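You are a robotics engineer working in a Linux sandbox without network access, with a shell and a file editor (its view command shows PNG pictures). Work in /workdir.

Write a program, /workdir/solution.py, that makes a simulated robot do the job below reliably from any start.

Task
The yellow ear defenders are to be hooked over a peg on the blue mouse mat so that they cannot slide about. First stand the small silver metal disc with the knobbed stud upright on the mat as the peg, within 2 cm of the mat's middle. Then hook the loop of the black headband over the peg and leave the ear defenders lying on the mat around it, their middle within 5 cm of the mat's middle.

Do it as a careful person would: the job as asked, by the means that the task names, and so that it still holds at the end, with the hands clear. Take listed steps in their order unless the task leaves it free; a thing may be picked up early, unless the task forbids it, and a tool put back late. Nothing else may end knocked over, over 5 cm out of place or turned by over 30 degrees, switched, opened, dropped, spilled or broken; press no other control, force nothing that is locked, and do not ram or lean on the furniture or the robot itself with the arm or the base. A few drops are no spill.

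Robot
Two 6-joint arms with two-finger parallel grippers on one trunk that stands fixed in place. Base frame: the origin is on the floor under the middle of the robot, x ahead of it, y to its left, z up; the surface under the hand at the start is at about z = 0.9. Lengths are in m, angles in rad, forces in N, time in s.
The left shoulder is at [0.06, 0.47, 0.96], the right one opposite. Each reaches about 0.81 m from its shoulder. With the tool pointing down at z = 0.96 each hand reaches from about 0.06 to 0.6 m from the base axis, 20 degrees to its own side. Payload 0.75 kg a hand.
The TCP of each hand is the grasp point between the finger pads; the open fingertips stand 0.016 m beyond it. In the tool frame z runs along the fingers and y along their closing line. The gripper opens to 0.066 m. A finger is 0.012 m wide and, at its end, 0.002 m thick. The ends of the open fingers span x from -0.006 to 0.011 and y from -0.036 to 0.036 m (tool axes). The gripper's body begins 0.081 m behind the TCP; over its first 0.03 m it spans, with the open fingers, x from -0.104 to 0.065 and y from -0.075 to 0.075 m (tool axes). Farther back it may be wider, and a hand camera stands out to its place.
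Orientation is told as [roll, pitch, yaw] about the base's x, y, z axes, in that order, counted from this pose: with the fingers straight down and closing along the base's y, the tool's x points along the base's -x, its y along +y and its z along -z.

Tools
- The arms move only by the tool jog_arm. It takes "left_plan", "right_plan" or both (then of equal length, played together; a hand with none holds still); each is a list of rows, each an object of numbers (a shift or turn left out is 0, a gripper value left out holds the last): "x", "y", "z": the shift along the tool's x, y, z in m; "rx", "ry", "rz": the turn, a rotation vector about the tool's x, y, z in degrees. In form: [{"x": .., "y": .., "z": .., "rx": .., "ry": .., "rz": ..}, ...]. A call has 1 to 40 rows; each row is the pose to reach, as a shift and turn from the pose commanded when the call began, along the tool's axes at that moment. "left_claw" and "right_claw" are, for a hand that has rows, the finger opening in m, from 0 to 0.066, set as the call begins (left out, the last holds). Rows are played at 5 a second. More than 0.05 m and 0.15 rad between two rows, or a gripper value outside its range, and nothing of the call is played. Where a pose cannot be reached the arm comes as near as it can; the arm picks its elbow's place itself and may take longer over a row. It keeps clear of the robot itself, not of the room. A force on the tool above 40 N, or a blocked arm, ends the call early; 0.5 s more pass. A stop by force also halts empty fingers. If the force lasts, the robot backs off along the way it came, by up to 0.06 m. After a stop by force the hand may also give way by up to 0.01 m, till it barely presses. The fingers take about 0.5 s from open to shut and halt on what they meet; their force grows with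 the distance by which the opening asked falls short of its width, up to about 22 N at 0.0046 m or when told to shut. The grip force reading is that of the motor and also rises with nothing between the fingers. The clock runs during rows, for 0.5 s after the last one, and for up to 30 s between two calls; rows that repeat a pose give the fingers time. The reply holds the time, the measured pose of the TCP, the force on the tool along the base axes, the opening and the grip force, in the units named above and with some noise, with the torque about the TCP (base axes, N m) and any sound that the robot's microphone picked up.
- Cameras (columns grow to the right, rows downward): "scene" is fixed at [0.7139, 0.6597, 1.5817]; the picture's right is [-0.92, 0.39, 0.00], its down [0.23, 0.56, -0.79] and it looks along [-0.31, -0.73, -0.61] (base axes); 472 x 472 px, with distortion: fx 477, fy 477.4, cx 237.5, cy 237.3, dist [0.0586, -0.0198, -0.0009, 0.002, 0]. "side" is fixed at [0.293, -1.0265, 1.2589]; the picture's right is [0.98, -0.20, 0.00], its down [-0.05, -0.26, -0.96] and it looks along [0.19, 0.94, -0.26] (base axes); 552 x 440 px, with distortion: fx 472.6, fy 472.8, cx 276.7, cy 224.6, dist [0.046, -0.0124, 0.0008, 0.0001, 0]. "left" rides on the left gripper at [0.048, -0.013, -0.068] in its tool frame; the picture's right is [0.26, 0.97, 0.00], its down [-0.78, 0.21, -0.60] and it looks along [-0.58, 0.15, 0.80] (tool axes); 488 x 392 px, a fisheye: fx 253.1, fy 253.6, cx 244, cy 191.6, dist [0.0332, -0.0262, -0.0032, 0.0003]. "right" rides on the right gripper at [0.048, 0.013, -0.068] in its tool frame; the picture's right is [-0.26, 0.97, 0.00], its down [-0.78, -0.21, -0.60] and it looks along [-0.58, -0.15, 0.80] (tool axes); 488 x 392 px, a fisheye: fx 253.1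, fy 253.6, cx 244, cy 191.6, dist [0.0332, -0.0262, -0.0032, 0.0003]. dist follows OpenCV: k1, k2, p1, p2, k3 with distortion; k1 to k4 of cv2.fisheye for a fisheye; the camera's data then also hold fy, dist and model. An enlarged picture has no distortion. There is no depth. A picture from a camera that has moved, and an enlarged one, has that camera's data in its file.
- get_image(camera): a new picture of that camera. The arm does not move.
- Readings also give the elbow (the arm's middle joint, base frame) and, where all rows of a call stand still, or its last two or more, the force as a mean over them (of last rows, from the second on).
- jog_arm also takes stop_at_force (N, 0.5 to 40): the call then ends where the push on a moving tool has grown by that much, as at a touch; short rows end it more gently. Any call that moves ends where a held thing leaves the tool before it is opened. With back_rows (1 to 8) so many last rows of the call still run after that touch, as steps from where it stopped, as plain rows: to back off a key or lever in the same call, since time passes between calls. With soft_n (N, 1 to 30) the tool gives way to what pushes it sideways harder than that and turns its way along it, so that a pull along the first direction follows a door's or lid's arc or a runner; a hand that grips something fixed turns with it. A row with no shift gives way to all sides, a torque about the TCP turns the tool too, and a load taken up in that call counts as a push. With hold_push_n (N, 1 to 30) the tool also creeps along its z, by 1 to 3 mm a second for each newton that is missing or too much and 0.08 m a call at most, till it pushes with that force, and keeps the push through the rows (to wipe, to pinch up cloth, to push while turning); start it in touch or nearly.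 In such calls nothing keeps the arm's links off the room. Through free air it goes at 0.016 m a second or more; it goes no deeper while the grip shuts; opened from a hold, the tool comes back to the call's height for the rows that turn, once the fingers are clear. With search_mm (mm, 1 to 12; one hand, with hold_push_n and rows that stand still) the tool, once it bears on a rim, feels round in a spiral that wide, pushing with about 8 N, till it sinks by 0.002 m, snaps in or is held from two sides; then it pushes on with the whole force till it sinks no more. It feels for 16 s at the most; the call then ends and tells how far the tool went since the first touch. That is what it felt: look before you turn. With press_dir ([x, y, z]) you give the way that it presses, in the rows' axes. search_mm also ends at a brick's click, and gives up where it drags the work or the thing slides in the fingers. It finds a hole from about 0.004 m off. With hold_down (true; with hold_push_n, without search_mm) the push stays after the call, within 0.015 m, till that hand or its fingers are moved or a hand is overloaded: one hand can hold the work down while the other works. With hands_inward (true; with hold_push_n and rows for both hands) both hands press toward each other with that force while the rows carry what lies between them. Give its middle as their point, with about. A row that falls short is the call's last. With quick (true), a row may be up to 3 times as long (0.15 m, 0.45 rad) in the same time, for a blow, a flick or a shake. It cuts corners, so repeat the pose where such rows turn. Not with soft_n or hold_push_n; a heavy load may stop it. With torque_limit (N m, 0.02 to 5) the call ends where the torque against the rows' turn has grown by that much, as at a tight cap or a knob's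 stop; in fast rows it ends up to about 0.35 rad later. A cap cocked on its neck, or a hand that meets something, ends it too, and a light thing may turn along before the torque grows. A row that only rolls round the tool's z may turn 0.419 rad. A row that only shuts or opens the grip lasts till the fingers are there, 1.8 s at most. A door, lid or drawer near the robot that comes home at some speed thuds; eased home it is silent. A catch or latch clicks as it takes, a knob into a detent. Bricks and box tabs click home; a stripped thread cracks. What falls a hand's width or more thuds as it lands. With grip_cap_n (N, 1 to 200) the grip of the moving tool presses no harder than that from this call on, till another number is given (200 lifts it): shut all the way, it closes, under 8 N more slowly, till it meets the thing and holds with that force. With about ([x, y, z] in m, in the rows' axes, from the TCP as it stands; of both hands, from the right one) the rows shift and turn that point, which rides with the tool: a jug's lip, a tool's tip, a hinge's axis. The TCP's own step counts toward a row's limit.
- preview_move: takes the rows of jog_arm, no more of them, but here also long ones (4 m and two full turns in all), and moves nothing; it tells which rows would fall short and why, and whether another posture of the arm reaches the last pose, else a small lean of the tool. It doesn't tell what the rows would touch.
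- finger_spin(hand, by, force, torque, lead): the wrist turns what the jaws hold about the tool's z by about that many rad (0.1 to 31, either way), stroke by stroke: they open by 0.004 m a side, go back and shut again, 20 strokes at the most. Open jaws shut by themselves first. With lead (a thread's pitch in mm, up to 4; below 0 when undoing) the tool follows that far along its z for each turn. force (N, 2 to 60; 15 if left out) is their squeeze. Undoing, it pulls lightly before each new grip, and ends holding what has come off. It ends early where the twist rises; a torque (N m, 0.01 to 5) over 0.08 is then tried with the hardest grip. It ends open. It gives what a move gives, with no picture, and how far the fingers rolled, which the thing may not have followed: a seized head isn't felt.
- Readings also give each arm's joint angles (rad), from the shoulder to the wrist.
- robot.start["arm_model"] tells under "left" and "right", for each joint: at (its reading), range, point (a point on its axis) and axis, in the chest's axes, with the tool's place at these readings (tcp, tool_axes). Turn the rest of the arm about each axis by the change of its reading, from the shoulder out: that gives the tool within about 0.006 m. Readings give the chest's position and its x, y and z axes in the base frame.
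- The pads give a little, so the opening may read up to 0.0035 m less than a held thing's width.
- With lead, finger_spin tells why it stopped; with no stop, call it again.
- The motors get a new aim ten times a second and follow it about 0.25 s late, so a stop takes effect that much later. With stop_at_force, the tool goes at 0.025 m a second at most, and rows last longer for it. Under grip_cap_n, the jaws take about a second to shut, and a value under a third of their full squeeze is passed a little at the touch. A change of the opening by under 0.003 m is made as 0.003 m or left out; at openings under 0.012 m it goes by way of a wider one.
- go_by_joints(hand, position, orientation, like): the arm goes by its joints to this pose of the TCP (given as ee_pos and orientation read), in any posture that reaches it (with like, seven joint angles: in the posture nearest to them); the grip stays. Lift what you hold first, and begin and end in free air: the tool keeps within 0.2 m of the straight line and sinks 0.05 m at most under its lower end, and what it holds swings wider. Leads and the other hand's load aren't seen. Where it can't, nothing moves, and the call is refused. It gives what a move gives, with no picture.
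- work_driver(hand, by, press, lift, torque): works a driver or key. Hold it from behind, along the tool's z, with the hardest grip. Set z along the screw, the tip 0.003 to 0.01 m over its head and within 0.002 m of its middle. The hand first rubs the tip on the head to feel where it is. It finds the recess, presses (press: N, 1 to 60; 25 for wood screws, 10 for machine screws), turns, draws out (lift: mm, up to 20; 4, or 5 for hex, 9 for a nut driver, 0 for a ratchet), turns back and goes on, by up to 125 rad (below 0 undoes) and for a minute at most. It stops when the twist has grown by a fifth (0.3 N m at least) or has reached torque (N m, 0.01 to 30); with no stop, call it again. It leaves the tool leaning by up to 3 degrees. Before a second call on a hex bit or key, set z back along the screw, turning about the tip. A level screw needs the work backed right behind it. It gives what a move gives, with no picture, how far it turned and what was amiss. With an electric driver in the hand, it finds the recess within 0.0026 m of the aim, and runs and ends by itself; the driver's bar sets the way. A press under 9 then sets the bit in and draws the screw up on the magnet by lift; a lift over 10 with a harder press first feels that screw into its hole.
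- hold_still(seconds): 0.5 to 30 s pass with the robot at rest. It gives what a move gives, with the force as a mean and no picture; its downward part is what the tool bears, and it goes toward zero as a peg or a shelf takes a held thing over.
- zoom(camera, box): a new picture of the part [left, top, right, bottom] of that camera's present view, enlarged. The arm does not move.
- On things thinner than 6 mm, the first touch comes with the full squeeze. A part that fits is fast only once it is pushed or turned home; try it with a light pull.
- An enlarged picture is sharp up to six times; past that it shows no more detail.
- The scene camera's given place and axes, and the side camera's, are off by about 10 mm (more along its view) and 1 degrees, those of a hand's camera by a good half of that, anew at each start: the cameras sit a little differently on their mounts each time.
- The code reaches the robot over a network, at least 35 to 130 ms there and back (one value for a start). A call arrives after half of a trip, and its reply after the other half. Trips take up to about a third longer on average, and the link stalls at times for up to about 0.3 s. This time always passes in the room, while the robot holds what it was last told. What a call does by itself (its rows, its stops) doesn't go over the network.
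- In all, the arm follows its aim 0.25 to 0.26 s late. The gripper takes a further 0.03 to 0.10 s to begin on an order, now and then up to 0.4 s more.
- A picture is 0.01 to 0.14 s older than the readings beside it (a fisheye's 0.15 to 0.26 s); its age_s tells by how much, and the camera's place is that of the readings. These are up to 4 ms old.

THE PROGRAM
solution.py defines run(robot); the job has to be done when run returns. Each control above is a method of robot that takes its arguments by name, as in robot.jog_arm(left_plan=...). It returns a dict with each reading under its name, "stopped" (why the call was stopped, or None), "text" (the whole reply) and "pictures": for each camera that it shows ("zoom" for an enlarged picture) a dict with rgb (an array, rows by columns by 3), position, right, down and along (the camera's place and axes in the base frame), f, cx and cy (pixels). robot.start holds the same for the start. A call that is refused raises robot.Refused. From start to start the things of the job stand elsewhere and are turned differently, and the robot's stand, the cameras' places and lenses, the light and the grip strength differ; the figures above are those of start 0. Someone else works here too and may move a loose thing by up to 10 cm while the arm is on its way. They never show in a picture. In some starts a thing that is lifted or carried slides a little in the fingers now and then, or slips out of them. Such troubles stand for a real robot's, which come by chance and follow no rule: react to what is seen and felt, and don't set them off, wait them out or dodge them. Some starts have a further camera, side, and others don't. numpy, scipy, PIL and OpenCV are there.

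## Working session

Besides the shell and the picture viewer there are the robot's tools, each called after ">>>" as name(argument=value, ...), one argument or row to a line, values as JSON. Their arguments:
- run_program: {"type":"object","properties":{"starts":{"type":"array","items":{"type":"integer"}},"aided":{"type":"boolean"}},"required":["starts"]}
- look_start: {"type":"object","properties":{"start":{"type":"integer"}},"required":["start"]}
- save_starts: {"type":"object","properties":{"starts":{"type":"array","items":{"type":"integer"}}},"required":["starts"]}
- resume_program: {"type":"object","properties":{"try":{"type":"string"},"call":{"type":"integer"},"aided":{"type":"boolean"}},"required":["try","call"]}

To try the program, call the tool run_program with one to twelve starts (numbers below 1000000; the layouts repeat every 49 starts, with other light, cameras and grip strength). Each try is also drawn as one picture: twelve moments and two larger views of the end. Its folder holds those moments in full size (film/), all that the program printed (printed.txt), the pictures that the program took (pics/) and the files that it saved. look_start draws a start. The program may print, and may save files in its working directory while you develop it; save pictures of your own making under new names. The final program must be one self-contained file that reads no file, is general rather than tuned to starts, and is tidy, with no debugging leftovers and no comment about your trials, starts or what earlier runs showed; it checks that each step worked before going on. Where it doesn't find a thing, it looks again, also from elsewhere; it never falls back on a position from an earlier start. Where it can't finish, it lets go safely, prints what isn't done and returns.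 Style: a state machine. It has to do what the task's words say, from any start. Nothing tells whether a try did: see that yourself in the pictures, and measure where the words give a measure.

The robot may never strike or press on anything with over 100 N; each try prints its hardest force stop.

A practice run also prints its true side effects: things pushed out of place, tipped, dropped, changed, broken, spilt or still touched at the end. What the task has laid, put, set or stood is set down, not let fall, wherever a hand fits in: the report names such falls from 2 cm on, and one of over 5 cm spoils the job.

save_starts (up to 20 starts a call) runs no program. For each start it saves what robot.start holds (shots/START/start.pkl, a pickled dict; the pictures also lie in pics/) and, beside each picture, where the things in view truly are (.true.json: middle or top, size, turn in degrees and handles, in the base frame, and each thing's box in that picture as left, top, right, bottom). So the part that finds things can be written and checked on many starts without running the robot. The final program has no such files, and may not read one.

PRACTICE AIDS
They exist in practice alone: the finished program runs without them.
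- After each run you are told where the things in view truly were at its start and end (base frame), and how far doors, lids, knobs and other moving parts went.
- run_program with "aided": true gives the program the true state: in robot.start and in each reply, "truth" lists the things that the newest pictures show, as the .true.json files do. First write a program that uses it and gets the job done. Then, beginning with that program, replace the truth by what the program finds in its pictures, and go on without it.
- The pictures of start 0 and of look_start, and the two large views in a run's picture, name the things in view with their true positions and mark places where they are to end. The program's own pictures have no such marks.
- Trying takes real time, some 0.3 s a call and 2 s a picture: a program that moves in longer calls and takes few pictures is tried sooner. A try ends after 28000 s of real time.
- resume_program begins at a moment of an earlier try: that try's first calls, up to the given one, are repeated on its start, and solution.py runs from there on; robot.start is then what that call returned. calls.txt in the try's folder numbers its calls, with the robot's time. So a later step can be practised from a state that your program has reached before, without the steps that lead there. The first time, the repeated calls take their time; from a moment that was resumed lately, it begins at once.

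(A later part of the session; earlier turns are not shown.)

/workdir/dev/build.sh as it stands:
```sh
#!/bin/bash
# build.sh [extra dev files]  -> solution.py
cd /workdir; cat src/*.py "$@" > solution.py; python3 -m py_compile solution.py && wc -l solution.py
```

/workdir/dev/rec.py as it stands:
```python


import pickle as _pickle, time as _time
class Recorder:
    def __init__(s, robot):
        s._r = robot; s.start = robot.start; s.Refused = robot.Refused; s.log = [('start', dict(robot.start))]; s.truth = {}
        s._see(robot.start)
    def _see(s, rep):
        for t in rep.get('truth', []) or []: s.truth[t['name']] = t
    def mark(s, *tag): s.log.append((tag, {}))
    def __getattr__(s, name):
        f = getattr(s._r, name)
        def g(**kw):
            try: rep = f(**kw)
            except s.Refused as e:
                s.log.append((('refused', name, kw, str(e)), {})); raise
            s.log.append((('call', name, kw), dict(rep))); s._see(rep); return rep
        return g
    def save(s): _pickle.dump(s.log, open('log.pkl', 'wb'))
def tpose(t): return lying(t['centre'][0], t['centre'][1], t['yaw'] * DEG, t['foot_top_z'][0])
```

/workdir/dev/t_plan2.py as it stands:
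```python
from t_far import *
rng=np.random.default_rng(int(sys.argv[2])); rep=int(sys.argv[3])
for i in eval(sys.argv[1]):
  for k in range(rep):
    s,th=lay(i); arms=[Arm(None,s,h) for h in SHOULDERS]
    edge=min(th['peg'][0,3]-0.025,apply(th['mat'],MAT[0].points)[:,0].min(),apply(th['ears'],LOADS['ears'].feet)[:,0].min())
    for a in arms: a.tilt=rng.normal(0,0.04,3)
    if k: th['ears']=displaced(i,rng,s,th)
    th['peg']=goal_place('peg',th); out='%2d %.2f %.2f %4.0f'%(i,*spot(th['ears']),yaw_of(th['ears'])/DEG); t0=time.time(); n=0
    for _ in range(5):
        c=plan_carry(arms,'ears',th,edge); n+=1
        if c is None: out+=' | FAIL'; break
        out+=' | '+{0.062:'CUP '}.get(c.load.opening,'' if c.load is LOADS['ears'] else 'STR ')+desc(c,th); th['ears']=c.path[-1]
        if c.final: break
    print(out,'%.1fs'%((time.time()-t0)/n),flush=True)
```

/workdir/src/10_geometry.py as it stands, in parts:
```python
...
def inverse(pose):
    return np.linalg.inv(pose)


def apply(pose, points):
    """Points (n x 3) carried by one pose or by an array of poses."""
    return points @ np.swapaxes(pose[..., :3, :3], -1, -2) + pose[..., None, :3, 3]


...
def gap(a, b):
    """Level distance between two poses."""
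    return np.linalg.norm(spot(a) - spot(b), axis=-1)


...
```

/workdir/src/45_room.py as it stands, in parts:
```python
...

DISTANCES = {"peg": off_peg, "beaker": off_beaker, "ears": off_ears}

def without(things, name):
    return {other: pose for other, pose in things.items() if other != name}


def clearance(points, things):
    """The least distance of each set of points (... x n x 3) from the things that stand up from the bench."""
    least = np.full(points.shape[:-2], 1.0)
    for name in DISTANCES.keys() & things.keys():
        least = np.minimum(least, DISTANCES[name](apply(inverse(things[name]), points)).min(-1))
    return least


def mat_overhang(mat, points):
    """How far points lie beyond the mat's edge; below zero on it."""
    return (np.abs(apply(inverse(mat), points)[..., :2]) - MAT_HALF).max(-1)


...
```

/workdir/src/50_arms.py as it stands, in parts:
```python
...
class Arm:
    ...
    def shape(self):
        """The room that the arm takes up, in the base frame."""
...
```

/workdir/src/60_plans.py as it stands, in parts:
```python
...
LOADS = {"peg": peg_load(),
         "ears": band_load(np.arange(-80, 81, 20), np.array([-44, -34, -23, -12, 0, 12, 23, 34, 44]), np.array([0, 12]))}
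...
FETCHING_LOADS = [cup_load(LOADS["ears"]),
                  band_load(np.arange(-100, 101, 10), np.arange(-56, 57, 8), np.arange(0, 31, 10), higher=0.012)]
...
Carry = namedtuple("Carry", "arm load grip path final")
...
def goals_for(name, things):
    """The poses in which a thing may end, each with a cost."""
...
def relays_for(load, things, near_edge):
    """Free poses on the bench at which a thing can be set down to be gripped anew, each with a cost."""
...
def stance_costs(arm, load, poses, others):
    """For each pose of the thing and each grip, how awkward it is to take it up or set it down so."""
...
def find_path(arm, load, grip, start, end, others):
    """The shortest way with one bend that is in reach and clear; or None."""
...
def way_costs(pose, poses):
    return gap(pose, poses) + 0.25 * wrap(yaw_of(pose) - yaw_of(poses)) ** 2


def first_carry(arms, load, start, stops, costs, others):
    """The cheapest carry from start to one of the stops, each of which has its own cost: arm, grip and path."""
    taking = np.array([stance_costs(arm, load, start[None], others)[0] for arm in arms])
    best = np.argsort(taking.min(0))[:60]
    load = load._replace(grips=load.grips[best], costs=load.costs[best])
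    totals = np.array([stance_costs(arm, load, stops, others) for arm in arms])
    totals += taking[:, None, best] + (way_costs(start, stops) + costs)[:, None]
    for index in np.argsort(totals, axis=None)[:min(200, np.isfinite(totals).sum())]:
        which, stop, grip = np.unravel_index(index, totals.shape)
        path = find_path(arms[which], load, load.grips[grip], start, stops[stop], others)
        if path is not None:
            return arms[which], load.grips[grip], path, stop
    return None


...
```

```bash
cd /workdir && python3 - <<'E'
import re
p='src/60_plans.py'; s=open(p).read()
i=s.index('def first_carry(')
s=s[:i]+'''def cheapest_carry(arms, load, start, stops, totals, others):
    """The cheapest carry that has a path, with its stop and its cost. totals holds a cost per arm, stop and grip."""
    totals = totals + way_costs(start, stops)[:, None]
    order = np.argsort(totals, axis=2)[..., :5]
    totals = np.take_along_axis(totals, order, 2)
    for index in np.argsort(totals, axis=None)[:min(150, np.isfinite(totals).sum())]:
        which, stop, _ = place = np.unravel_index(index, totals.shape)
        grip = load.grips[order[place]]
        path = find_path(arms[which], load, grip, start, stops[stop], others)
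        if path is not None:
            return Carry(arms[which], load, grip, path, False), stop, totals[place]
    return None, None, np.inf


def plan_carry(arms, name, things, near_edge, aside=False):
    """The first carry of the cheapest chain of carries that takes a thing to its goal, or aside; or None."""
    usual, others, start = LOADS[name], without(things, name), things[name]
    goals, goal_costs = goals_for(name, things)
    relays, relay_costs = relays_for(usual, things, near_edge)
    if aside:
        goals = relays[(gap(relays, things["mat"]) > 0.2) & (gap(relays, things["peg"]) > 0.2)]
        goal_costs = np.zeros(len(goals))
    stops, own_costs = np.concatenate([goals, relays]), np.r_[goal_costs, relay_costs]

    def stances_for(load, poses):
        return np.array([stance_costs(arm, load, poses, others) for arm in arms])

    stances = stances_for(usual, stops)
    proven = np.arange(len(stops)) < len(goals)
    costs = np.where(proven, own_costs, np.inf)
    for _ in range(2):
        ends = np.isfinite(costs)
        landing = stances[:, ends] + costs[ends, None]
        onward = [(stances[:, k] + (landing + way_costs(stop, stops[ends])[:, None]).min(1, initial=np.inf)).min()
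                  for k, stop in enumerate(stops)]
        costs = own_costs + np.where(proven, 0.0, onward)

    for load in [usual] + (FETCHING_LOADS if name == "ears" else []):
        taking = stances_for(load, start[None])
        best = np.unique(np.argsort(taking[:, 0])[:, :60])
        load = load._replace(grips=load.grips[best], costs=load.costs[best])
        both_ends = taking[..., best] + stances_for(load, stops)
        for tried in range(12):
            ends = np.where(proven | (tried < 11), costs, np.inf)
            carry, stop, _ = cheapest_carry(arms, load, start, stops, both_ends + ends[:, None], others)
            if carry is None:
                break
            if proven[stop]:
                return carry._replace(final=stop < len(goals) and not aside)
            nearer = np.where(costs < costs[stop], costs, np.inf)
            onward = cheapest_carry(arms, usual, stops[stop], stops, stances[:, [stop]] + stances + nearer[:, None], others)[2]
            costs[stop], proven[stop] = own_costs[stop] + onward, True
        if not aside:
            costs[:len(goals)] = np.inf
    return None
'''
open(p,'w').write(s)
E
grep -n 'pop("beaker")' src/*.py; cd dev; export OMP_NUM_THREADS=1; sed -i "s/'' if c.load is LOADS\['ears'\] else 'STR '/'' if c.load.widths==LOADS['ears'].widths and np.isin(c.grip[2,3],LOADS['ears'].grips[:,2,3]) else 'STR '/" t_plan2.py; (timeout 550 python3 t_plan2.py "range(0,20)" 0 3 > /tmp/a.txt &  timeout 550 python3 t_plan2.py "range(20,40)" 0 3 > /tmp/b.txt; wait); cat /tmp/a.txt /tmp/b.txt
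```

```text
 0 0.60 0.15  127 | L phi 19 tw21 ln11 dy  -7 L0.14 el1.17 ->(0.49 0.05 120) | R phi  3 tw22 ln 0 dy   0 L0.33 el0.98 8.0s
 0 0.67 0.13  125 | L phi 20 tw21 ln21 dy  -5 L0.19 el0.94 ->(0.54 0.00 120) | R phi  3 tw22 ln 0 dy   0 L0.27 el1.02 8.9s
 0 0.67 0.17  139 | L phi 20 tw21 ln21 dy -19 L0.25 el0.78 ->(0.49 0.00 120) | R phi  3 tw22 ln 0 dy   0 L0.29 el1.04 8.4s
 1 0.40 0.04  179 | R phi -3 tw22 ln 0 dy -59 L0.32 el1.07 6.3s
 1 0.48 0.06 -168 | R phi 19 tw21 ln11 dy  18 L0.27 el0.95 6.4s
 1 0.40 0.12 -164 | R phi 19 tw21 ln11 dy  14 L0.36 el0.95 6.6s
 2 0.31 0.11   61 | R phi-21 tw21 ln32 dy  29 L0.51 el0.55 8.8s
 2 0.38 0.15   57 | R phi-22 tw21 ln41 dy   3 L0.49 el0.81 6.9s
 2 0.39 0.14   69 | R phi-21 tw21 ln32 dy   6 L0.47 el0.62 7.1s
 3 0.48 0.33   93 | L phi -1 tw22 ln11 dy -18 L0.41 el0.99 7.0s
 3 0.56 0.34  107 | L phi 19 tw21 ln11 dy -17 L0.42 el1.01 6.5s
 3 0.40 0.31   81 | L phi 23 tw21 ln11 dy   9 L0.39 el0.94 6.2s
 4 0.36 0.20   15 | L phi  3 tw22 ln 0 dy  45 L0.27 el1.26 ->(0.45 -0.05 60) | R phi-17 tw21 ln 0 dy  30 L0.27 el0.94 8.8s
 4 0.40 0.14   17 | L phi  3 tw22 ln 0 dy  43 L0.19 el1.23 ->(0.45 -0.05 60) | R phi-17 tw21 ln 0 dy  30 L0.27 el0.83 8.9s
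 4 0.43 0.24   22 | L phi-22 tw21 ln 0 dy  38 L0.29 el1.03 ->(0.40 -0.05 60) | R phi-17 tw21 ln 0 dy  30 L0.38 el0.71 8.1s
 5 0.65 0.26    6 | L phi-62 tw11 ln 0 dy  24 L0.36 el0.92 ->(0.40 0.00 30) | R phi-40 tw17 ln22 dy -15 L0.41 el0.95 5.2s
 5 0.63 0.18   15 | L phi-17 tw21 ln 0 dy  15 L0.25 el1.08 ->(0.45 0.00 30) | R phi-40 tw17 ln22 dy -15 L0.38 el1.05 10.0s
 5 0.72 0.22    3 | L phi-20 tw21 ln21 dy  -3 L0.49 el0.86 ->(0.40 -0.15 0) | R phi-20 tw21 ln21 dy  60 L0.36 el0.83 9.1s
 6 0.50 0.17  126 | L phi -3 tw22 ln 0 dy  -6 L0.11 el1.14 ->(0.40 0.10 120) | R phi  3 tw22 ln 0 dy -15 L0.39 el0.97 10.3s
 6 0.42 0.18  105 | R phi -6 tw22 ln31 dy  15 L0.46 el0.91 10.3s
 6 0.42 0.13  113 | R phi  1 tw22 ln11 dy -23 L0.45 el0.94 10.1s
 7 0.42 0.16  177 | R phi -1 tw22 ln11 dy -42 L0.59 el0.78 6.5s
 7 0.42 0.08  168 | R phi -3 tw22 ln 0 dy -48 L0.41 el1.05 5.3s
 7 0.47 0.10 -169 | R phi  0 tw22 ln21 dy -56 L0.40 el0.91 6.1s
 8 0.68 0.28  -16 | L phi-60 tw11 ln23 dy  16 L0.19 el0.93 ->(0.54 0.15 0) | L phi  3 tw22 ln 0 dy  30 L0.16 el1.14 ->(0.49 0.00 30) | R phi-41 tw17 ln32 dy -45 L0.28 el0.98 3.4s
 8 0.71 0.21   -4 | L phi-24 tw21 ln21 dy  34 L0.30 el0.85 ->(0.49 0.00 30) | R phi-41 tw17 ln32 dy -45 L0.28 el1.04 3.1s
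 8 0.66 0.20  -33 | L phi-40 tw17 ln22 dy  63 L0.26 el0.96 ->(0.49 0.00 30) | R phi-41 tw17 ln32 dy -45 L0.28 el1.01 3.2s
 9 0.46 0.20  -25 | L phi 22 tw 9 ln 0 dy  55 L0.27 el0.95 ->(0.36 -0.05 30) | R phi-19 tw21 ln11 dy  45 L0.39 el1.04 9.4s
 9 0.52 0.24  -35 | L phi  1 tw10 ln12 dy  65 L0.34 el1.05 ->(0.36 -0.05 30) | R phi-19 tw21 ln11 dy  45 L0.39 el1.09 8.3s
 9 0.54 0.21  -29 | L phi  1 tw22 ln11 dy  59 L0.31 el0.91 ->(0.36 -0.05 30) | R phi-19 tw21 ln11 dy  45 L0.39 el1.09 8.1s
10 0.46 0.06 -101 | R phi 41 tw17 ln32 dy  -4 L0.32 el0.75 5.2s
10 0.41 0.12 -100 | R phi 41 tw17 ln32 dy -20 L0.39 el0.69 6.7s
10 0.54 0.06  -94 | L phi-60 tw11 ln23 dy -26 L0.19 el0.65 ->(0.36 0.00 -120) | R phi 19 tw21 ln11 dy -30 L0.30 el1.09 5.9s
11 0.52 0.12  -90 | CUP L phi-156 tw 0 ln15 dy -60 L0.17 el1.15 ->(0.40 0.00 -150) | R phi 20 tw21 ln21 dy -15 L0.35 el1.06 6.4s
11 0.45 0.10  -78 | L phi-84 tw 4 ln12 dy -12 L0.11 el0.87 ->(0.40 0.00 -90) | R phi 40 tw17 ln22 dy -60 L0.34 el0.93 4.9s
11 0.44 0.13  -84 | CUP L phi156 tw 0 ln15 dy -66 L0.14 el1.18 ->(0.40 0.00 -150) | R phi 21 tw21 ln32 dy -15 L0.35 el0.99 4.9s
12 0.48 0.29  164 | L phi 17 tw21 ln 0 dy -44 L0.25 el1.10 ->(0.40 0.05 120) | R phi  3 tw22 ln 0 dy -30 L0.26 el0.49 6.1s
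12 0.55 0.24  132 | L phi -3 tw22 ln 0 dy -12 L0.21 el1.21 ->(0.40 0.10 120) | R phi  3 tw22 ln 0 dy -30 L0.26 el1.02 6.6s
12 0.56 0.27  155 | L phi 17 tw21 ln 0 dy -35 L0.27 el1.10 ->(0.40 0.05 120) | R phi  3 tw22 ln 0 dy -30 L0.26 el0.64 7.3s
13 0.71 0.06  158 | STR L phi 55 tw36 ln31 dy -38 L0.16 el0.62 ->(0.58 -0.05 120) | R phi -3 tw22 ln 0 dy   0 L0.24 el1.09 3.4s
13 0.65 0.01  145 | R phi-14 tw21 ln32 dy -25 L0.30 el0.84 2.2s
13 0.66 -0.00  160 | R phi  6 tw22 ln31 dy -25 L0.29 el0.75 2.5s
14 0.57 0.30  -22 | L phi-38 tw17 ln11 dy -38 L0.40 el0.96 5.8s
14 0.49 0.28  -22 | L phi-20 tw 9 ln23 dy  -8 L0.40 el1.04 4.4s
14 0.49 0.30  -25 | L phi 20 tw21 ln21 dy  55 L0.42 el0.52 4.7s
15 0.43 0.00  165 | R phi -3 tw22 ln 0 dy -15 L0.31 el1.04 5.8s
15 0.50 -0.02  171 | R phi -3 tw22 ln 0 dy -21 L0.25 el0.98 5.6s
15 0.44 -0.08  161 | R phi -3 tw22 ln 0 dy -56 L0.30 el0.89 5.6s
16 0.35 0.09   19 | R phi-60 tw11 ln23 dy -49 L0.44 el0.73 6.5s
16 0.33 0.17   23 | L phi-22 tw21 ln 0 dy  37 L0.14 el1.57 ->(0.40 0.05 60) | R phi-19 tw21 ln11 dy -30 L0.39 el0.90 6.0s
16 0.40 0.03   20 | R phi-60 tw11 ln23 dy -65 L0.38 el0.91 5.6s
17 0.63 0.18  -85 | CUP L phi-156 tw 0 ln15 dy -65 L0.22 el0.94 ->(0.45 0.05 -150) | R phi 19 tw21 ln11 dy   0 L0.23 el0.90 5.2s
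17 0.64 0.10  -88 | CUP L phi-158 tw 0 ln30 dy -92 L0.19 el0.93 ->(0.45 0.05 180) | R phi -3 tw22 ln 0 dy -60 L0.26 el0.65 4.7s
17 0.64 0.10  -93 | CUP L phi-158 tw 0 ln30 dy -87 L0.20 el0.91 ->(0.45 0.05 180) | R phi -3 tw22 ln 0 dy -60 L0.26 el0.88 4.0s
18 0.48 0.02 -140 | R phi 20 tw21 ln21 dy  20 L0.33 el0.96 5.3s
20 0.37 0.24   10 | L phi-22 tw21 ln 0 dy  50 L0.25 el1.36 ->(0.40 0.00 60) | R phi-19 tw21 ln11 dy   0 L0.29 el1.12 8.6s
20 0.45 0.22    8 | L phi-42 tw17 ln 0 dy  52 L0.23 el1.15 ->(0.40 0.00 60) | R phi-19 tw21 ln11 dy   0 L0.29 el1.13 9.8s
20 0.45 0.26   22 | L phi-42 tw17 ln 0 dy  38 L0.27 el1.14 ->(0.36 0.00 60) | R phi  1 tw22 ln11 dy   0 L0.40 el0.96 9.5s
21 0.46 0.19   98 | L phi -3 tw22 ln 0 dy  -8 L0.19 el1.06 ->(0.45 0.00 90) | R phi  3 tw22 ln 0 dy  30 L0.25 el0.54 7.1s
21 0.39 0.15  101 | R phi -5 tw22 ln21 dy  19 L0.39 el0.90 7.5s
21 0.42 0.12  105 | R phi -5 tw22 ln21 dy  15 L0.35 el0.77 7.3s
22 0.50 0.05  122 | R phi -3 tw22 ln 0 dy  28 L0.34 el1.12 10.0s
22 0.42 0.05  128 | R phi -3 tw22 ln 0 dy  22 L0.36 el1.28 8.3s
22 0.46 0.12  120 | R phi -4 tw22 ln11 dy  30 L0.41 el0.97 9.7s
23 0.45 0.19 -178 | R phi  1 tw22 ln31 dy  43 L0.39 el0.56 7.7s
23 0.49 0.12 -161 | R phi  1 tw22 ln31 dy  26 L0.30 el0.79 6.6s
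23 0.50 0.24 -167 | L phi 38 tw17 ln11 dy -43 L0.20 el1.02 ->(0.45 0.05 150) | R phi  3 tw22 ln 0 dy -45 L0.28 el1.02 7.4s
24 0.33 0.09   20 | R phi-60 tw11 ln23 dy -50 L0.45 el0.70 6.0s
24 0.40 0.04   29 | R phi-40 tw17 ln22 dy -59 L0.39 el0.78 6.3s
24 0.30 0.01   23 | R phi-40 tw17 ln22 dy -53 L0.39 el1.14 6.0s
25 0.38 0.14 -119 | R phi 21 tw21 ln32 dy -16 L0.31 el0.90 6.2s
25 0.36 0.22 -131 | R phi 22 tw21 ln41 dy  11 L0.39 el0.83 7.3s
25 0.36 0.06 -110 | R phi 20 tw21 ln21 dy -40 L0.28 el0.91 6.1s
26 0.34 0.09   -5 | L phi-17 tw21 ln 0 dy   5 L0.24 el1.05 ->(0.36 -0.15 0) | R phi-19 tw21 ln11 dy  15 L0.37 el1.12 6.8s
26 0.32 0.01   -4 | R phi-60 tw11 ln23 dy   4 L0.52 el0.92 6.2s
26 0.40 0.13   -8 | L phi-42 tw17 ln 0 dy  38 L0.23 el0.92 ->(0.36 -0.10 30) | R phi-19 tw21 ln11 dy -15 L0.42 el1.17 6.6s
27 0.49 0.21 -131 | L phi 60 tw11 ln23 dy -49 L0.12 el1.10 ->(0.45 0.10 180) | R phi -1 tw22 ln11 dy -15 L0.28 el0.94 6.3s
27 0.56 0.24 -132 | L phi 60 tw11 ln23 dy -48 L0.18 el0.95 ->(0.45 0.10 180) | R phi -1 tw22 ln11 dy   0 L0.27 el0.95 6.2s
27 0.52 0.28 -133 | L phi 58 tw11 ln12 dy -47 L0.20 el1.08 ->(0.45 0.10 180) | R phi -1 tw22 ln11 dy -15 L0.28 el0.92 6.5s
28 0.55 0.10  128 | R phi-37 tw17 ln42 dy  22 L0.37 el0.74 3.0s
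28 0.50 0.03  123 | R phi-17 tw21 ln41 dy  42 L0.32 el0.90 2.3s
28 0.48 0.13  117 | L phi -3 tw22 ln 0 dy -57 L0.19 el1.06 ->(0.49 -0.05 60) | R phi-21 tw21 ln32 dy -45 L0.41 el0.78 5.4s
29 0.52 0.21   57 | L phi -3 tw22 ln 0 dy  33 L0.16 el1.27 ->(0.49 0.05 90) | R phi-19 tw21 ln11 dy -45 L0.41 el0.60 5.4s
29 0.50 0.13   40 | L phi -3 tw22 ln 0 dy  50 L0.09 el1.23 ->(0.49 0.05 90) | R phi-19 tw21 ln11 dy -45 L0.41 el0.58 5.1s
29 0.58 0.16   48 | L phi -3 tw22 ln 0 dy  42 L0.14 el1.23 ->(0.49 0.05 90) | R phi-19 tw21 ln11 dy -45 L0.41 el0.79 4.9s
30 0.41 0.27  -61 | L phi  3 tw10 ln 0 dy  61 L0.32 el1.12 ->(0.36 -0.05 0) | R phi-40 tw17 ln22 dy  15 L0.24 el0.97 5.8s
30 0.49 0.28  -65 | L phi-18 tw 9 ln12 dy  65 L0.36 el0.83 ->(0.36 -0.05 0) | R phi-40 tw17 ln22 dy  15 L0.24 el1.16 6.2s
30 0.33 0.28  -61 | L phi 41 tw17 ln32 dy-149 L0.37 el0.86 5.5s
31 0.55 0.18  -67 | L phi-20 tw 9 ln23 dy  67 L0.34 el0.58 ->(0.36 -0.10 0) | R phi-38 tw17 ln11 dy  15 L0.29 el0.97 5.2s
31 0.63 0.18  -60 | L phi-60 tw11 ln23 dy -30 L0.36 el0.92 ->(0.36 -0.05 -90) | R phi 38 tw17 ln11 dy -45 L0.19 el0.99 5.5s
31 0.47 0.20  -78 | L phi -0 tw10 ln23 dy  78 L0.32 el0.81 ->(0.36 -0.10 0) | R phi-38 tw17 ln11 dy   0 L0.28 el1.07 5.7s
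32 0.55 0.13   78 | L phi -3 tw22 ln 0 dy  42 L0.10 el1.06 ->(0.45 0.10 120) | R phi 20 tw21 ln21 dy -15 L0.33 el0.53 7.1s
32 0.62 0.17   69 | L phi-22 tw21 ln 0 dy  21 L0.14 el1.17 ->(0.49 0.10 90) | R phi -6 tw22 ln31 dy  15 L0.21 el0.61 6.8s
32 0.62 0.09   83 | L phi -3 tw22 ln 0 dy  37 L0.17 el1.04 ->(0.45 0.10 120) | R phi  1 tw22 ln11 dy -15 L0.33 el0.56 4.6s
33 0.38 0.04 -157 | R phi 19 tw21 ln11 dy  -8 L0.33 el0.99 5.7s
33 0.43 0.10 -153 | R phi 19 tw21 ln11 dy -12 L0.35 el0.82 4.9s
33 0.44 0.09 -159 | R phi 19 tw21 ln11 dy  -6 L0.32 el1.01 5.8s
34 0.62 0.19  -93 | CUP L phi158 tw 0 ln30 dy -57 L0.16 el1.14 ->(0.54 0.05 -150) | R phi 21 tw21 ln32 dy   0 L0.19 el0.88 1.7s
34 0.56 0.13 -106 | CUP L phi-158 tw 0 ln30 dy -44 L0.08 el1.08 ->(0.54 0.05 -150) | R phi 21 tw21 ln32 dy   0 L0.19 el0.96 2.3s
34 0.69 0.23 -108 | CUP L phi-158 tw 0 ln30 dy -42 L0.23 el1.05 ->(0.54 0.05 -150) | R phi 21 tw21 ln32 dy   0 L0.19 el0.98 2.1s
35 0.65 0.19 -113 | CUP L phi158 tw 0 ln30 dy -67 L0.18 el1.09 ->(0.54 0.05 180) | R phi 24 tw21 ln21 dy   0 L0.23 el0.81 2.2s
35 0.57 0.17 -113 | CUP L phi158 tw 0 ln30 dy -67 L0.13 el1.06 ->(0.54 0.05 180) | R phi  1 tw22 ln31 dy -15 L0.24 el0.88 2.2s
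35 0.57 0.19 -116 | CUP L phi158 tw 0 ln30 dy -64 L0.14 el1.08 ->(0.54 0.05 180) | R phi  1 tw22 ln31 dy -15 L0.24 el0.89 2.2s
36 0.47 0.30  -14 | L phi 42 tw 8 ln 0 dy  44 L0.32 el1.13 ->(0.36 0.00 30) | R phi-38 tw17 ln11 dy   0 L0.40 el0.92 13.0s
36 0.55 0.28   -8 | L phi  3 tw22 ln 0 dy  38 L0.34 el1.05 ->(0.36 0.00 30) | R phi-38 tw17 ln11 dy   0 L0.40 el0.88 10.2s
36 0.49 0.22  -18 | L phi  3 tw22 ln 0 dy  48 L0.25 el1.32 ->(0.36 0.00 30) | R phi-38 tw17 ln11 dy   0 L0.40 el0.92 11.3s
37 0.54 0.19  -63 | L phi-38 tw17 ln11 dy -27 L0.23 el0.84 ->(0.36 0.05 -90) | R phi 40 tw17 ln22 dy -30 L0.25 el0.98 6.3s
37 0.52 0.27  -59 | L phi-38 tw17 ln11 dy -31 L0.27 el1.10 ->(0.36 0.05 -90) | R phi 40 tw17 ln22 dy -30 L0.25 el1.03 6.2s
37 0.61 0.24  -53 | L phi-40 tw17 ln22 dy -37 L0.31 el1.02 ->(0.36 0.05 -90) | R phi 40 tw17 ln22 dy -30 L0.25 el0.83 6.0s
```

```bash
cd /workdir/dev && export OMP_NUM_THREADS=1; python3 -m cProfile -s tottime t_plan2.py "[6,36]" 0 1 | head -30
```

```text
 6 0.50 0.17  126 | L phi -3 tw22 ln 0 dy  -6 L0.11 el1.16 ->(0.40 0.10 120) | R phi  3 tw22 ln 0 dy   0 L0.38 el0.96 9.7s
36 0.47 0.30  -14 | L phi 42 tw 8 ln 0 dy  44 L0.32 el1.22 ->(0.36 0.00 30) | R phi-38 tw17 ln11 dy   0 L0.40 el0.94 10.9s
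         1501459 function calls (1486200 primitive calls) in 42.766 seconds

   Ordered by: internal time

   ncalls  tottime  percall  cumtime  percall filename:lineno(function)
      510   16.601    0.033   16.603    0.033 45_room.py:17(off_drum)
     3764   11.718    0.003   11.735    0.003 10_geometry.py:59(apply)
      676    1.990    0.003    3.552    0.005 50_arms.py:25(joints_for)
      690    1.692    0.002    1.728    0.003 _linalg.py:557(inv)
    15323    1.603    0.000    2.377    0.000 10_geometry.py:35(turn)
    21021    1.423    0.000    1.423    0.000 {method 'reduce' of 'numpy.ufunc' objects}
      166    1.124    0.007    8.757    0.053 50_arms.py:124(outside)
      338    0.790    0.002    6.369    0.019 50_arms.py:103(joints)
        4    0.607    0.152   41.162   10.290 60_plans.py:190(plan_carry)
       24    0.577    0.024   31.756    1.323 60_plans.py:121(stance_costs)
     6536    0.577    0.000    0.577    0.000 {method 'repeat' of 'numpy.ndarray' objects}
      166    0.524    0.003    1.109    0.007 50_arms.py:17(link_poses)
      170    0.292    0.002   11.110    0.065 45_room.py:22(off_peg)
    14791    0.232    0.000    0.251    0.000 shape_base.py:380(stack)
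      144    0.227    0.002    8.302    0.058 60_plans.py:139(find_path)
    78126    0.174    0.000    0.174    0.000 {built-in method numpy.array}
      680    0.162    0.000    0.192    0.000 function_base.py:26(linspace)
    67/64    0.098    0.001    0.105    0.002 {built-in method _imp.create_dynamic}
    29438    0.097    0.000    0.767    0.000 _shape_base_impl.py:1211(tile)
     1746    0.094    0.000    0.094    0.000 _methods.py:98(_clip)
      172    0.093    0.001    0.177    0.001 60_plans.py:77(aloft)
    29636    0.088    0.000    0.122    0.000 _twodim_base_impl.py:176(eye)
    13971    0.088    0.000    0.444    0.000 10_geometry.py:28(shift)
```

```bash
cd /workdir && python3 - <<'E'
p='src/45_room.py'; s=open(p).read()
old=s[s.index('def clearance('):s.index('def mat_overhang')]
new='''def clearance(points, things):
    """The least distance of each set of points (... x n x 3) from the things that stand up from the bench."""
    least = np.full(points.shape[:-1], 0.1)
    for name in DISTANCES.keys() & things.keys():
        (x, y, z), (reach, distance) = things[name][:3, 3], DISTANCES[name]
        near = (np.abs(points[..., 0] - x) < reach) & (np.abs(points[..., 1] - y) < reach) & (points[..., 2] < z + reach)
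        least[near] = np.minimum(least[near], distance(apply(inverse(things[name]), points[near])))
    return least.min(-1)


'''
s=s.replace(old,new).replace('DISTANCES = {"peg": off_peg, "beaker": off_beaker, "ears": off_ears}','''# For each thing: how far around it room is measured, and the distance of points in its own frame.
DISTANCES = {"peg": (0.09, off_peg), "beaker": (0.17, off_beaker), "ears": (0.17, off_ears)}''')
open(p,'w').write(s)
E
cd dev;  export OMP_NUM_THREADS=1; python3 -m cProfile -s tottime t_plan2.py "[6,36]" 0 1 | head -16
```

```text
 6 0.50 0.17  126 | L phi -3 tw22 ln 0 dy  -6 L0.11 el1.16 ->(0.40 0.10 120) | R phi  3 tw22 ln 0 dy   0 L0.38 el0.96 4.1s
36 0.47 0.30  -14 | L phi 42 tw 8 ln 0 dy  44 L0.32 el1.22 ->(0.36 0.00 30) | R phi-38 tw17 ln11 dy   0 L0.40 el0.94 5.1s
         1500955 function calls (1485698 primitive calls) in 19.552 seconds

   Ordered by: internal time

   ncalls  tottime  percall  cumtime  percall filename:lineno(function)
      170    4.489    0.026    5.585    0.033 45_room.py:49(clearance)
     3764    3.837    0.001    3.850    0.001 10_geometry.py:59(apply)
      676    1.467    0.002    2.700    0.004 50_arms.py:25(joints_for)
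    15323    1.249    0.000    1.840    0.000 10_geometry.py:35(turn)
      690    1.201    0.002    1.231    0.002 _linalg.py:557(inv)
      166    1.015    0.006    6.796    0.041 50_arms.py:124(outside)
    20851    1.001    0.000    1.001    0.000 {method 'reduce' of 'numpy.ufunc' objects}
      338    0.531    0.002    4.679    0.014 50_arms.py:103(joints)
       24    0.503    0.021   14.041    0.585 60_plans.py:121(stance_costs)
```

```bash
cd /workdir && dev/build.sh dev/rec.py dev/log.py
```

```text
1501 solution.py
```

>>> run_program(
  starts=[11,13,17,34,35,8,5,31],
  aided=true,
)

```text
start 11: the program ran to its end; ended at 128 s after 77 calls; force stops 0; side effects: none; picture: runs/013_start11/film.png
truly, at the start (base frame, m): pull-off dolly middle [0.337, -0.084, 0.922], turned 172.0 degrees; mouse mat middle [0.674, -0.257, 0.902], turned 121.0 degrees; ear defenders middle [0.524, 0.12, 0.941], turned -90.0 degrees; analyser bench front third drawer middle [0.419, -0.29, 0.768], slid to 0.0 (shut 0.0, open 0.38); gravel cup middle [0.557, 0.27, 0.955], turned 0.0 degrees; computer mouse middle [0.55, -0.6, 0.919], turned -90.0 degrees
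truly, at the end (base frame, m): pull-off dolly middle [0.674, -0.256, 0.926], turned 157.0 degrees; mouse mat middle [0.675, -0.257, 0.902], turned 121.0 degrees; ear defenders middle [0.668, -0.224, 0.945], turned -165.0 degrees; ink pad middle [0.41, 0.6, 0.908], turned -90.0 degrees; gravel cup middle [0.557, 0.27, 0.955], turned 0.0 degrees; computer mouse middle [0.55, -0.6, 0.919], turned -90.0 degrees; rubber stamp middle [0.37, 0.75, 0.939], turned -90.0 degrees
truly, parts that move: analyser bench front third drawer slides from 0 (shut) to 380 (open) mm: 0 at the start, 0 to 0 on the way, 0 at the end; analyser bench front second drawer slides from 0 (shut) to 380 (open) mm: 0 at the start, 0 to 0 on the way, 0 at the end; particle analyser catch drawer slides from 0 (shut) to 220 (open) mm: 0 at the start, 0 to 0 on the way, 0 at the end
done: the ear defenders lie on the mat, hooked over the peg

start 13: the program ran to its end; ended at 279 s after 121 calls; force stops 3, the hardest at 40 N; side effects: none; picture: runs/013_start13/film.png
truly, at the start (base frame, m): pull-off dolly middle [0.506, -0.045, 0.922], turned 114.0 degrees; mouse mat middle [0.587, -0.306, 0.902], turned 28.0 degrees; ear defenders middle [0.707, 0.061, 0.941], turned 158.0 degrees; ink pad middle [0.41, 0.65, 0.908], turned -90.0 degrees; gravel cup middle [0.629, 0.32, 0.955], turned 0.0 degrees; analyser bench front second drawer middle [0.419, 0.44, 0.768], slid to 0.0 (shut 0.0, open 0.38); rubber stamp middle [0.37, 0.8, 0.939], turned -90.0 degrees; analyser bench front third drawer middle [0.419, -0.24, 0.768], slid to 0.0 (shut 0.0, open 0.38)
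truly, at the end (base frame, m): pull-off dolly middle [0.588, -0.305, 0.926], turned 99.0 degrees; mouse mat middle [0.587, -0.306, 0.902], turned 28.0 degrees; ear defenders middle [0.728, 0.016, 0.941], turned 108.0 degrees; computer mouse middle [0.55, -0.55, 0.919], turned -90.0 degrees; ink pad middle [0.41, 0.65, 0.908], turned -90.0 degrees; gravel cup middle [0.629, 0.32, 0.955], turned 0.0 degrees; rubber stamp middle [0.37, 0.8, 0.939], turned -90.0 degrees
truly, parts that move: analyser bench front second drawer slides from 0 (shut) to 380 (open) mm: 0 at the start, 0 to 0 on the way, 0 at the end; analyser bench front third drawer slides from 0 (shut) to 380 (open) mm: 0 at the start, 0 to 0 on the way, 0 at the end; particle analyser catch drawer slides from 0 (shut) to 220 (open) mm: 0 at the start, 0 to 0 on the way, 0 at the end
plan: no way was found to carry the ear defenders
pick_up: stopped in row 2 (left hand): the force on the tool passed its limit at 40 N (the readings are from after the stop); the
set_down: stopped in row 3 (left hand): the force on the tool passed its limit at 40 N (the readings are from after the stop); the
set_down: stopped in row 4 (left hand): the force on the tool passed its limit at 40 N (the readings are from after the stop); the
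plan: no way was found to carry the ear defenders
plan: no way was found to carry the ear defenders
plan: no way was found to carry the ear defenders
plan: no way was found to carry the ear defenders
plan: no way was found to carry the ear defenders
plan: no way was found to carry the ear defenders
plan: no way was found to carry the ear defenders
plan: no way was found to carry the ear defenders
plan: no way was found to carry the ear defenders
plan: no way was found to carry the ear defenders
not done: hook the ear defenders over the peg

start 17: the program ran to its end; ended at 294 s after 116 calls; force stops 0; side effects: none; picture: runs/013_start17/film.png
truly, at the start (base frame, m): pull-off dolly middle [0.391, 0.062, 0.922], turned -41.0 degrees; mouse mat middle [0.562, -0.184, 0.902], turned -5.0 degrees; ear defenders middle [0.626, 0.182, 0.941], turned -85.0 degrees; analyser bench front third drawer middle [0.519, -0.09, 0.768], slid to 0.0 (shut 0.0, open 0.38); computer mouse middle [0.65, -0.4, 0.919], turned -90.0 degrees
truly, at the end (base frame, m): pull-off dolly middle [0.563, -0.185, 0.926], turned -56.0 degrees; mouse mat middle [0.562, -0.184, 0.902], turned -5.0 degrees; ear defenders middle [0.711, 0.222, 0.941], turned -88.0 degrees; gravel cup middle [0.55, 0.436, 0.955], turned 0.0 degrees; computer mouse middle [0.65, -0.4, 0.919], turned -90.0 degrees
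truly, parts that move: analyser bench front third drawer slides from 0 (shut) to 380 (open) mm: 0 at the start, 0 to 0 on the way, 0 at the end
approach: the ears has been moved
plan: no way was found to carry the ear defenders
plan: no way was found to carry the ear defenders
plan: no way was found to carry the ear defenders
plan: no way was found to carry the ear defenders
plan: no way was found to carry the ear defenders
plan: no way was found to carry the ear defenders
plan: no way was found to carry the ear defenders
plan: no way was found to carry the ear defenders
plan: no way was found to carry the ear defenders
plan: no way was found to carry the ear defenders
plan: no way was found to carry the ear defenders
plan: no way was found to carry the ear defenders
plan: no way was found to carry the ear defenders
not done: hook the ear defenders over the peg

start 34: the program ran to its end; ended at 153 s after 90 calls; force stops 0; side effects: none; picture: runs/013_start34/film.png
truly, at the start (base frame, m): pull-off dolly middle [0.483, 0.069, 0.922], turned -54.0 degrees; mouse mat middle [0.643, -0.152, 0.902], turned -176.0 degrees; ear defenders middle [0.616, 0.186, 0.941], turned -93.0 degrees; analyser bench front third drawer middle [0.419, -0.09, 0.768], slid to 0.0 (shut 0.0, open 0.38); computer mouse middle [0.55, -0.4, 0.919], turned -90.0 degrees
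truly, at the end (base frame, m): pull-off dolly middle [0.642, -0.152, 0.926], turned -69.0 degrees; mouse mat middle [0.643, -0.152, 0.902], turned -176.0 degrees; ear defenders middle [0.64, -0.116, 0.945], turned 179.0 degrees; computer mouse middle [0.55, -0.4, 0.919], turned -90.0 degrees; gravel cup middle [0.64, 0.47, 0.955], turned 0.0 degrees; analyser bench front second drawer middle [0.419, 0.59, 0.768], slid to 0.0 (shut 0.0, open 0.38); ink pad middle [0.41, 0.8, 0.908], turned -90.0 degrees
truly, parts that move: analyser bench front third drawer slides from 0 (shut) to 380 (open) mm: 0 at the start, 0 to 0 on the way, 0 at the end; particle analyser start button slides from 0 (shut) to 4 (open) mm: -0 at the start, -0 to -0 on the way, -0 at the end; analyser bench front second drawer slides from 0 (shut) to 380 (open) mm: 0 at the start, 0 to 0 on the way, 0 at the end; particle analyser catch drawer slides from 0 (shut) to 220 (open) mm: 0 at the start, 0 to 0 on the way, 0 at the end
done: the ear defenders lie on the mat, hooked over the peg

start 35: the program ran to its end; ended at 136 s after 80 calls; force stops 0; side effects: none; picture: runs/013_start35/film.png
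truly, at the start (base frame, m): pull-off dolly middle [0.489, 0.057, 0.922], turned -58.0 degrees; mouse mat middle [0.65, -0.185, 0.902], turned -154.0 degrees; ear defenders middle [0.649, 0.19, 0.941], turned -113.0 degrees; ink pad middle [0.46, 0.75, 0.908], turned -90.0 degrees; rubber stamp middle [0.42, 0.9, 0.939], turned -90.0 degrees; analyser bench front third drawer middle [0.469, -0.14, 0.768], slid to 0.0 (shut 0.0, open 0.38); gravel cup middle [0.548, 0.42, 0.955], turned 0.0 degrees; analyser bench front second drawer middle [0.469, 0.54, 0.768], slid to 0.0 (shut 0.0, open 0.38); index card middle [0.4, 1.1, 0.901], turned -86.0 degrees; computer mouse middle [0.6, -0.45, 0.919], turned -90.0 degrees
truly, at the end (base frame, m): pull-off dolly middle [0.651, -0.185, 0.926], turned -73.0 degrees; mouse mat middle [0.65, -0.185, 0.902], turned -154.0 degrees; ear defenders middle [0.652, -0.154, 0.945], turned 166.0 degrees; gravel cup middle [0.548, 0.42, 0.955], turned 0.0 degrees; computer mouse middle [0.6, -0.45, 0.919], turned -90.0 degrees; ink pad middle [0.46, 0.75, 0.908], turned -90.0 degrees
truly, parts that move: analyser bench front third drawer slides from 0 (shut) to 380 (open) mm: 0 at the start, 0 to 0 on the way, 0 at the end; analyser bench front second drawer slides from 0 (shut) to 380 (open) mm: 0 at the start, 0 to 0 on the way, 0 at the end; particle analyser catch drawer slides from 0 (shut) to 220 (open) mm: 0 at the start, 0 to 0 on the way, 0 at the end
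done: the ear defenders lie on the mat, hooked over the peg

start 8: the program ran to its end; ended at 310 s after 187 calls; force stops 0; side effects: none; picture: runs/013_start8/film.png
truly, at the start (base frame, m): pull-off dolly middle [0.461, 0.128, 0.922], turned -132.0 degrees; mouse mat middle [0.633, -0.159, 0.902], turned 54.0 degrees; ear defenders middle [0.679, 0.28, 0.941], turned -16.0 degrees; ink pad middle [0.56, 0.75, 0.908], turned -90.0 degrees; rubber stamp middle [0.52, 0.9, 0.939], turned -90.0 degrees; gravel cup middle [0.6, 0.501, 0.955], turned 0.0 degrees; analyser bench front second drawer middle [0.569, 0.54, 0.768], slid to 0.0 (shut 0.0, open 0.38)
truly, at the end (base frame, m): pull-off dolly middle [0.632, -0.16, 0.926], turned -137.0 degrees; mouse mat middle [0.633, -0.16, 0.902], turned 54.0 degrees; ear defenders middle [0.648, -0.186, 0.945], turned 14.0 degrees; gravel cup middle [0.6, 0.501, 0.955], turned 0.0 degrees; computer mouse middle [0.7, -0.45, 0.919], turned -90.0 degrees
truly, parts that move: analyser bench front second drawer slides from 0 (shut) to 380 (open) mm: 0 at the start, 0 to 0 on the way, 0 at the end; analyser bench front third drawer slides from 0 (shut) to 380 (open) mm: 0 at the start, 0 to 0 on the way, 0 at the end
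convey: stopped in row 10 (right hand): the held thing left the tool; the commanded pose is now the measured one
set_down: the ears did not come down
done: the ear defenders lie on the mat, hooked over the peg

start 5: the program ran to its end; ended at 151 s after 80 calls; force stops 0; side effects: none; picture: runs/013_start5/film.png
truly, at the start (base frame, m): pull-off dolly middle [0.359, 0.022, 0.922], turned 169.0 degrees; mouse mat middle [0.619, -0.153, 0.902], turned -174.0 degrees; ear defenders middle [0.652, 0.259, 0.941], turned 6.0 degrees; analyser bench front third drawer middle [0.419, -0.09, 0.768], slid to 0.0 (shut 0.0, open 0.38)
truly, at the end (base frame, m): pull-off dolly middle [0.62, -0.152, 0.926], turned 136.0 degrees; mouse mat middle [0.619, -0.153, 0.902], turned -174.0 degrees; ear defenders middle [0.648, -0.164, 0.945], turned 31.0 degrees; computer mouse middle [0.55, -0.4, 0.919], turned -90.0 degrees; gravel cup middle [0.608, 0.47, 0.955], turned 0.0 degrees; analyser bench front second drawer middle [0.419, 0.59, 0.768], slid to 0.0 (shut 0.0, open 0.38); ink pad middle [0.41, 0.8, 0.908], turned -90.0 degrees
truly, parts that move: analyser bench front third drawer slides from 0 (shut) to 380 (open) mm: 0 at the start, 0 to 0 on the way, 0 at the end; analyser bench front second drawer slides from 0 (shut) to 380 (open) mm: 0 at the start, 0 to 0 on the way, 0 at the end; particle analyser catch drawer slides from 0 (shut) to 220 (open) mm: 0 at the start, 0 to 0 on the way, 0 at the end
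done: the ear defenders lie on the mat, hooked over the peg

start 31: the program ran to its end; ended at 145 s after 82 calls; force stops 0; side effects: none; picture: runs/013_start31/film.png
truly, at the start (base frame, m): pull-off dolly middle [0.316, -0.074, 0.922], turned 150.0 degrees; mouse mat middle [0.564, -0.139, 0.902], turned -116.0 degrees; ear defenders middle [0.553, 0.183, 0.941], turned -67.0 degrees; gravel cup middle [0.5, 0.369, 0.955], turned 0.0 degrees; analyser bench front third drawer middle [0.469, -0.24, 0.768], slid to 0.0 (shut 0.0, open 0.38)
truly, at the end (base frame, m): pull-off dolly middle [0.565, -0.138, 0.926], turned 130.0 degrees; mouse mat middle [0.564, -0.139, 0.902], turned -116.0 degrees; ear defenders middle [0.546, -0.119, 0.945], turned -123.0 degrees; gravel cup middle [0.5, 0.369, 0.955], turned 0.0 degrees; computer mouse middle [0.6, -0.55, 0.919], turned -90.0 degrees
truly, parts that move: analyser bench front third drawer slides from 0 (shut) to 380 (open) mm: 0 at the start, 0 to 0 on the way, 0 at the end; analyser bench front second drawer slides from 0 (shut) to 380 (open) mm: 0 at the start, 0 to 0 on the way, 0 at the end
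approach: the peg has been moved
done: the ear defenders lie on the mat, hooked over the peg
```

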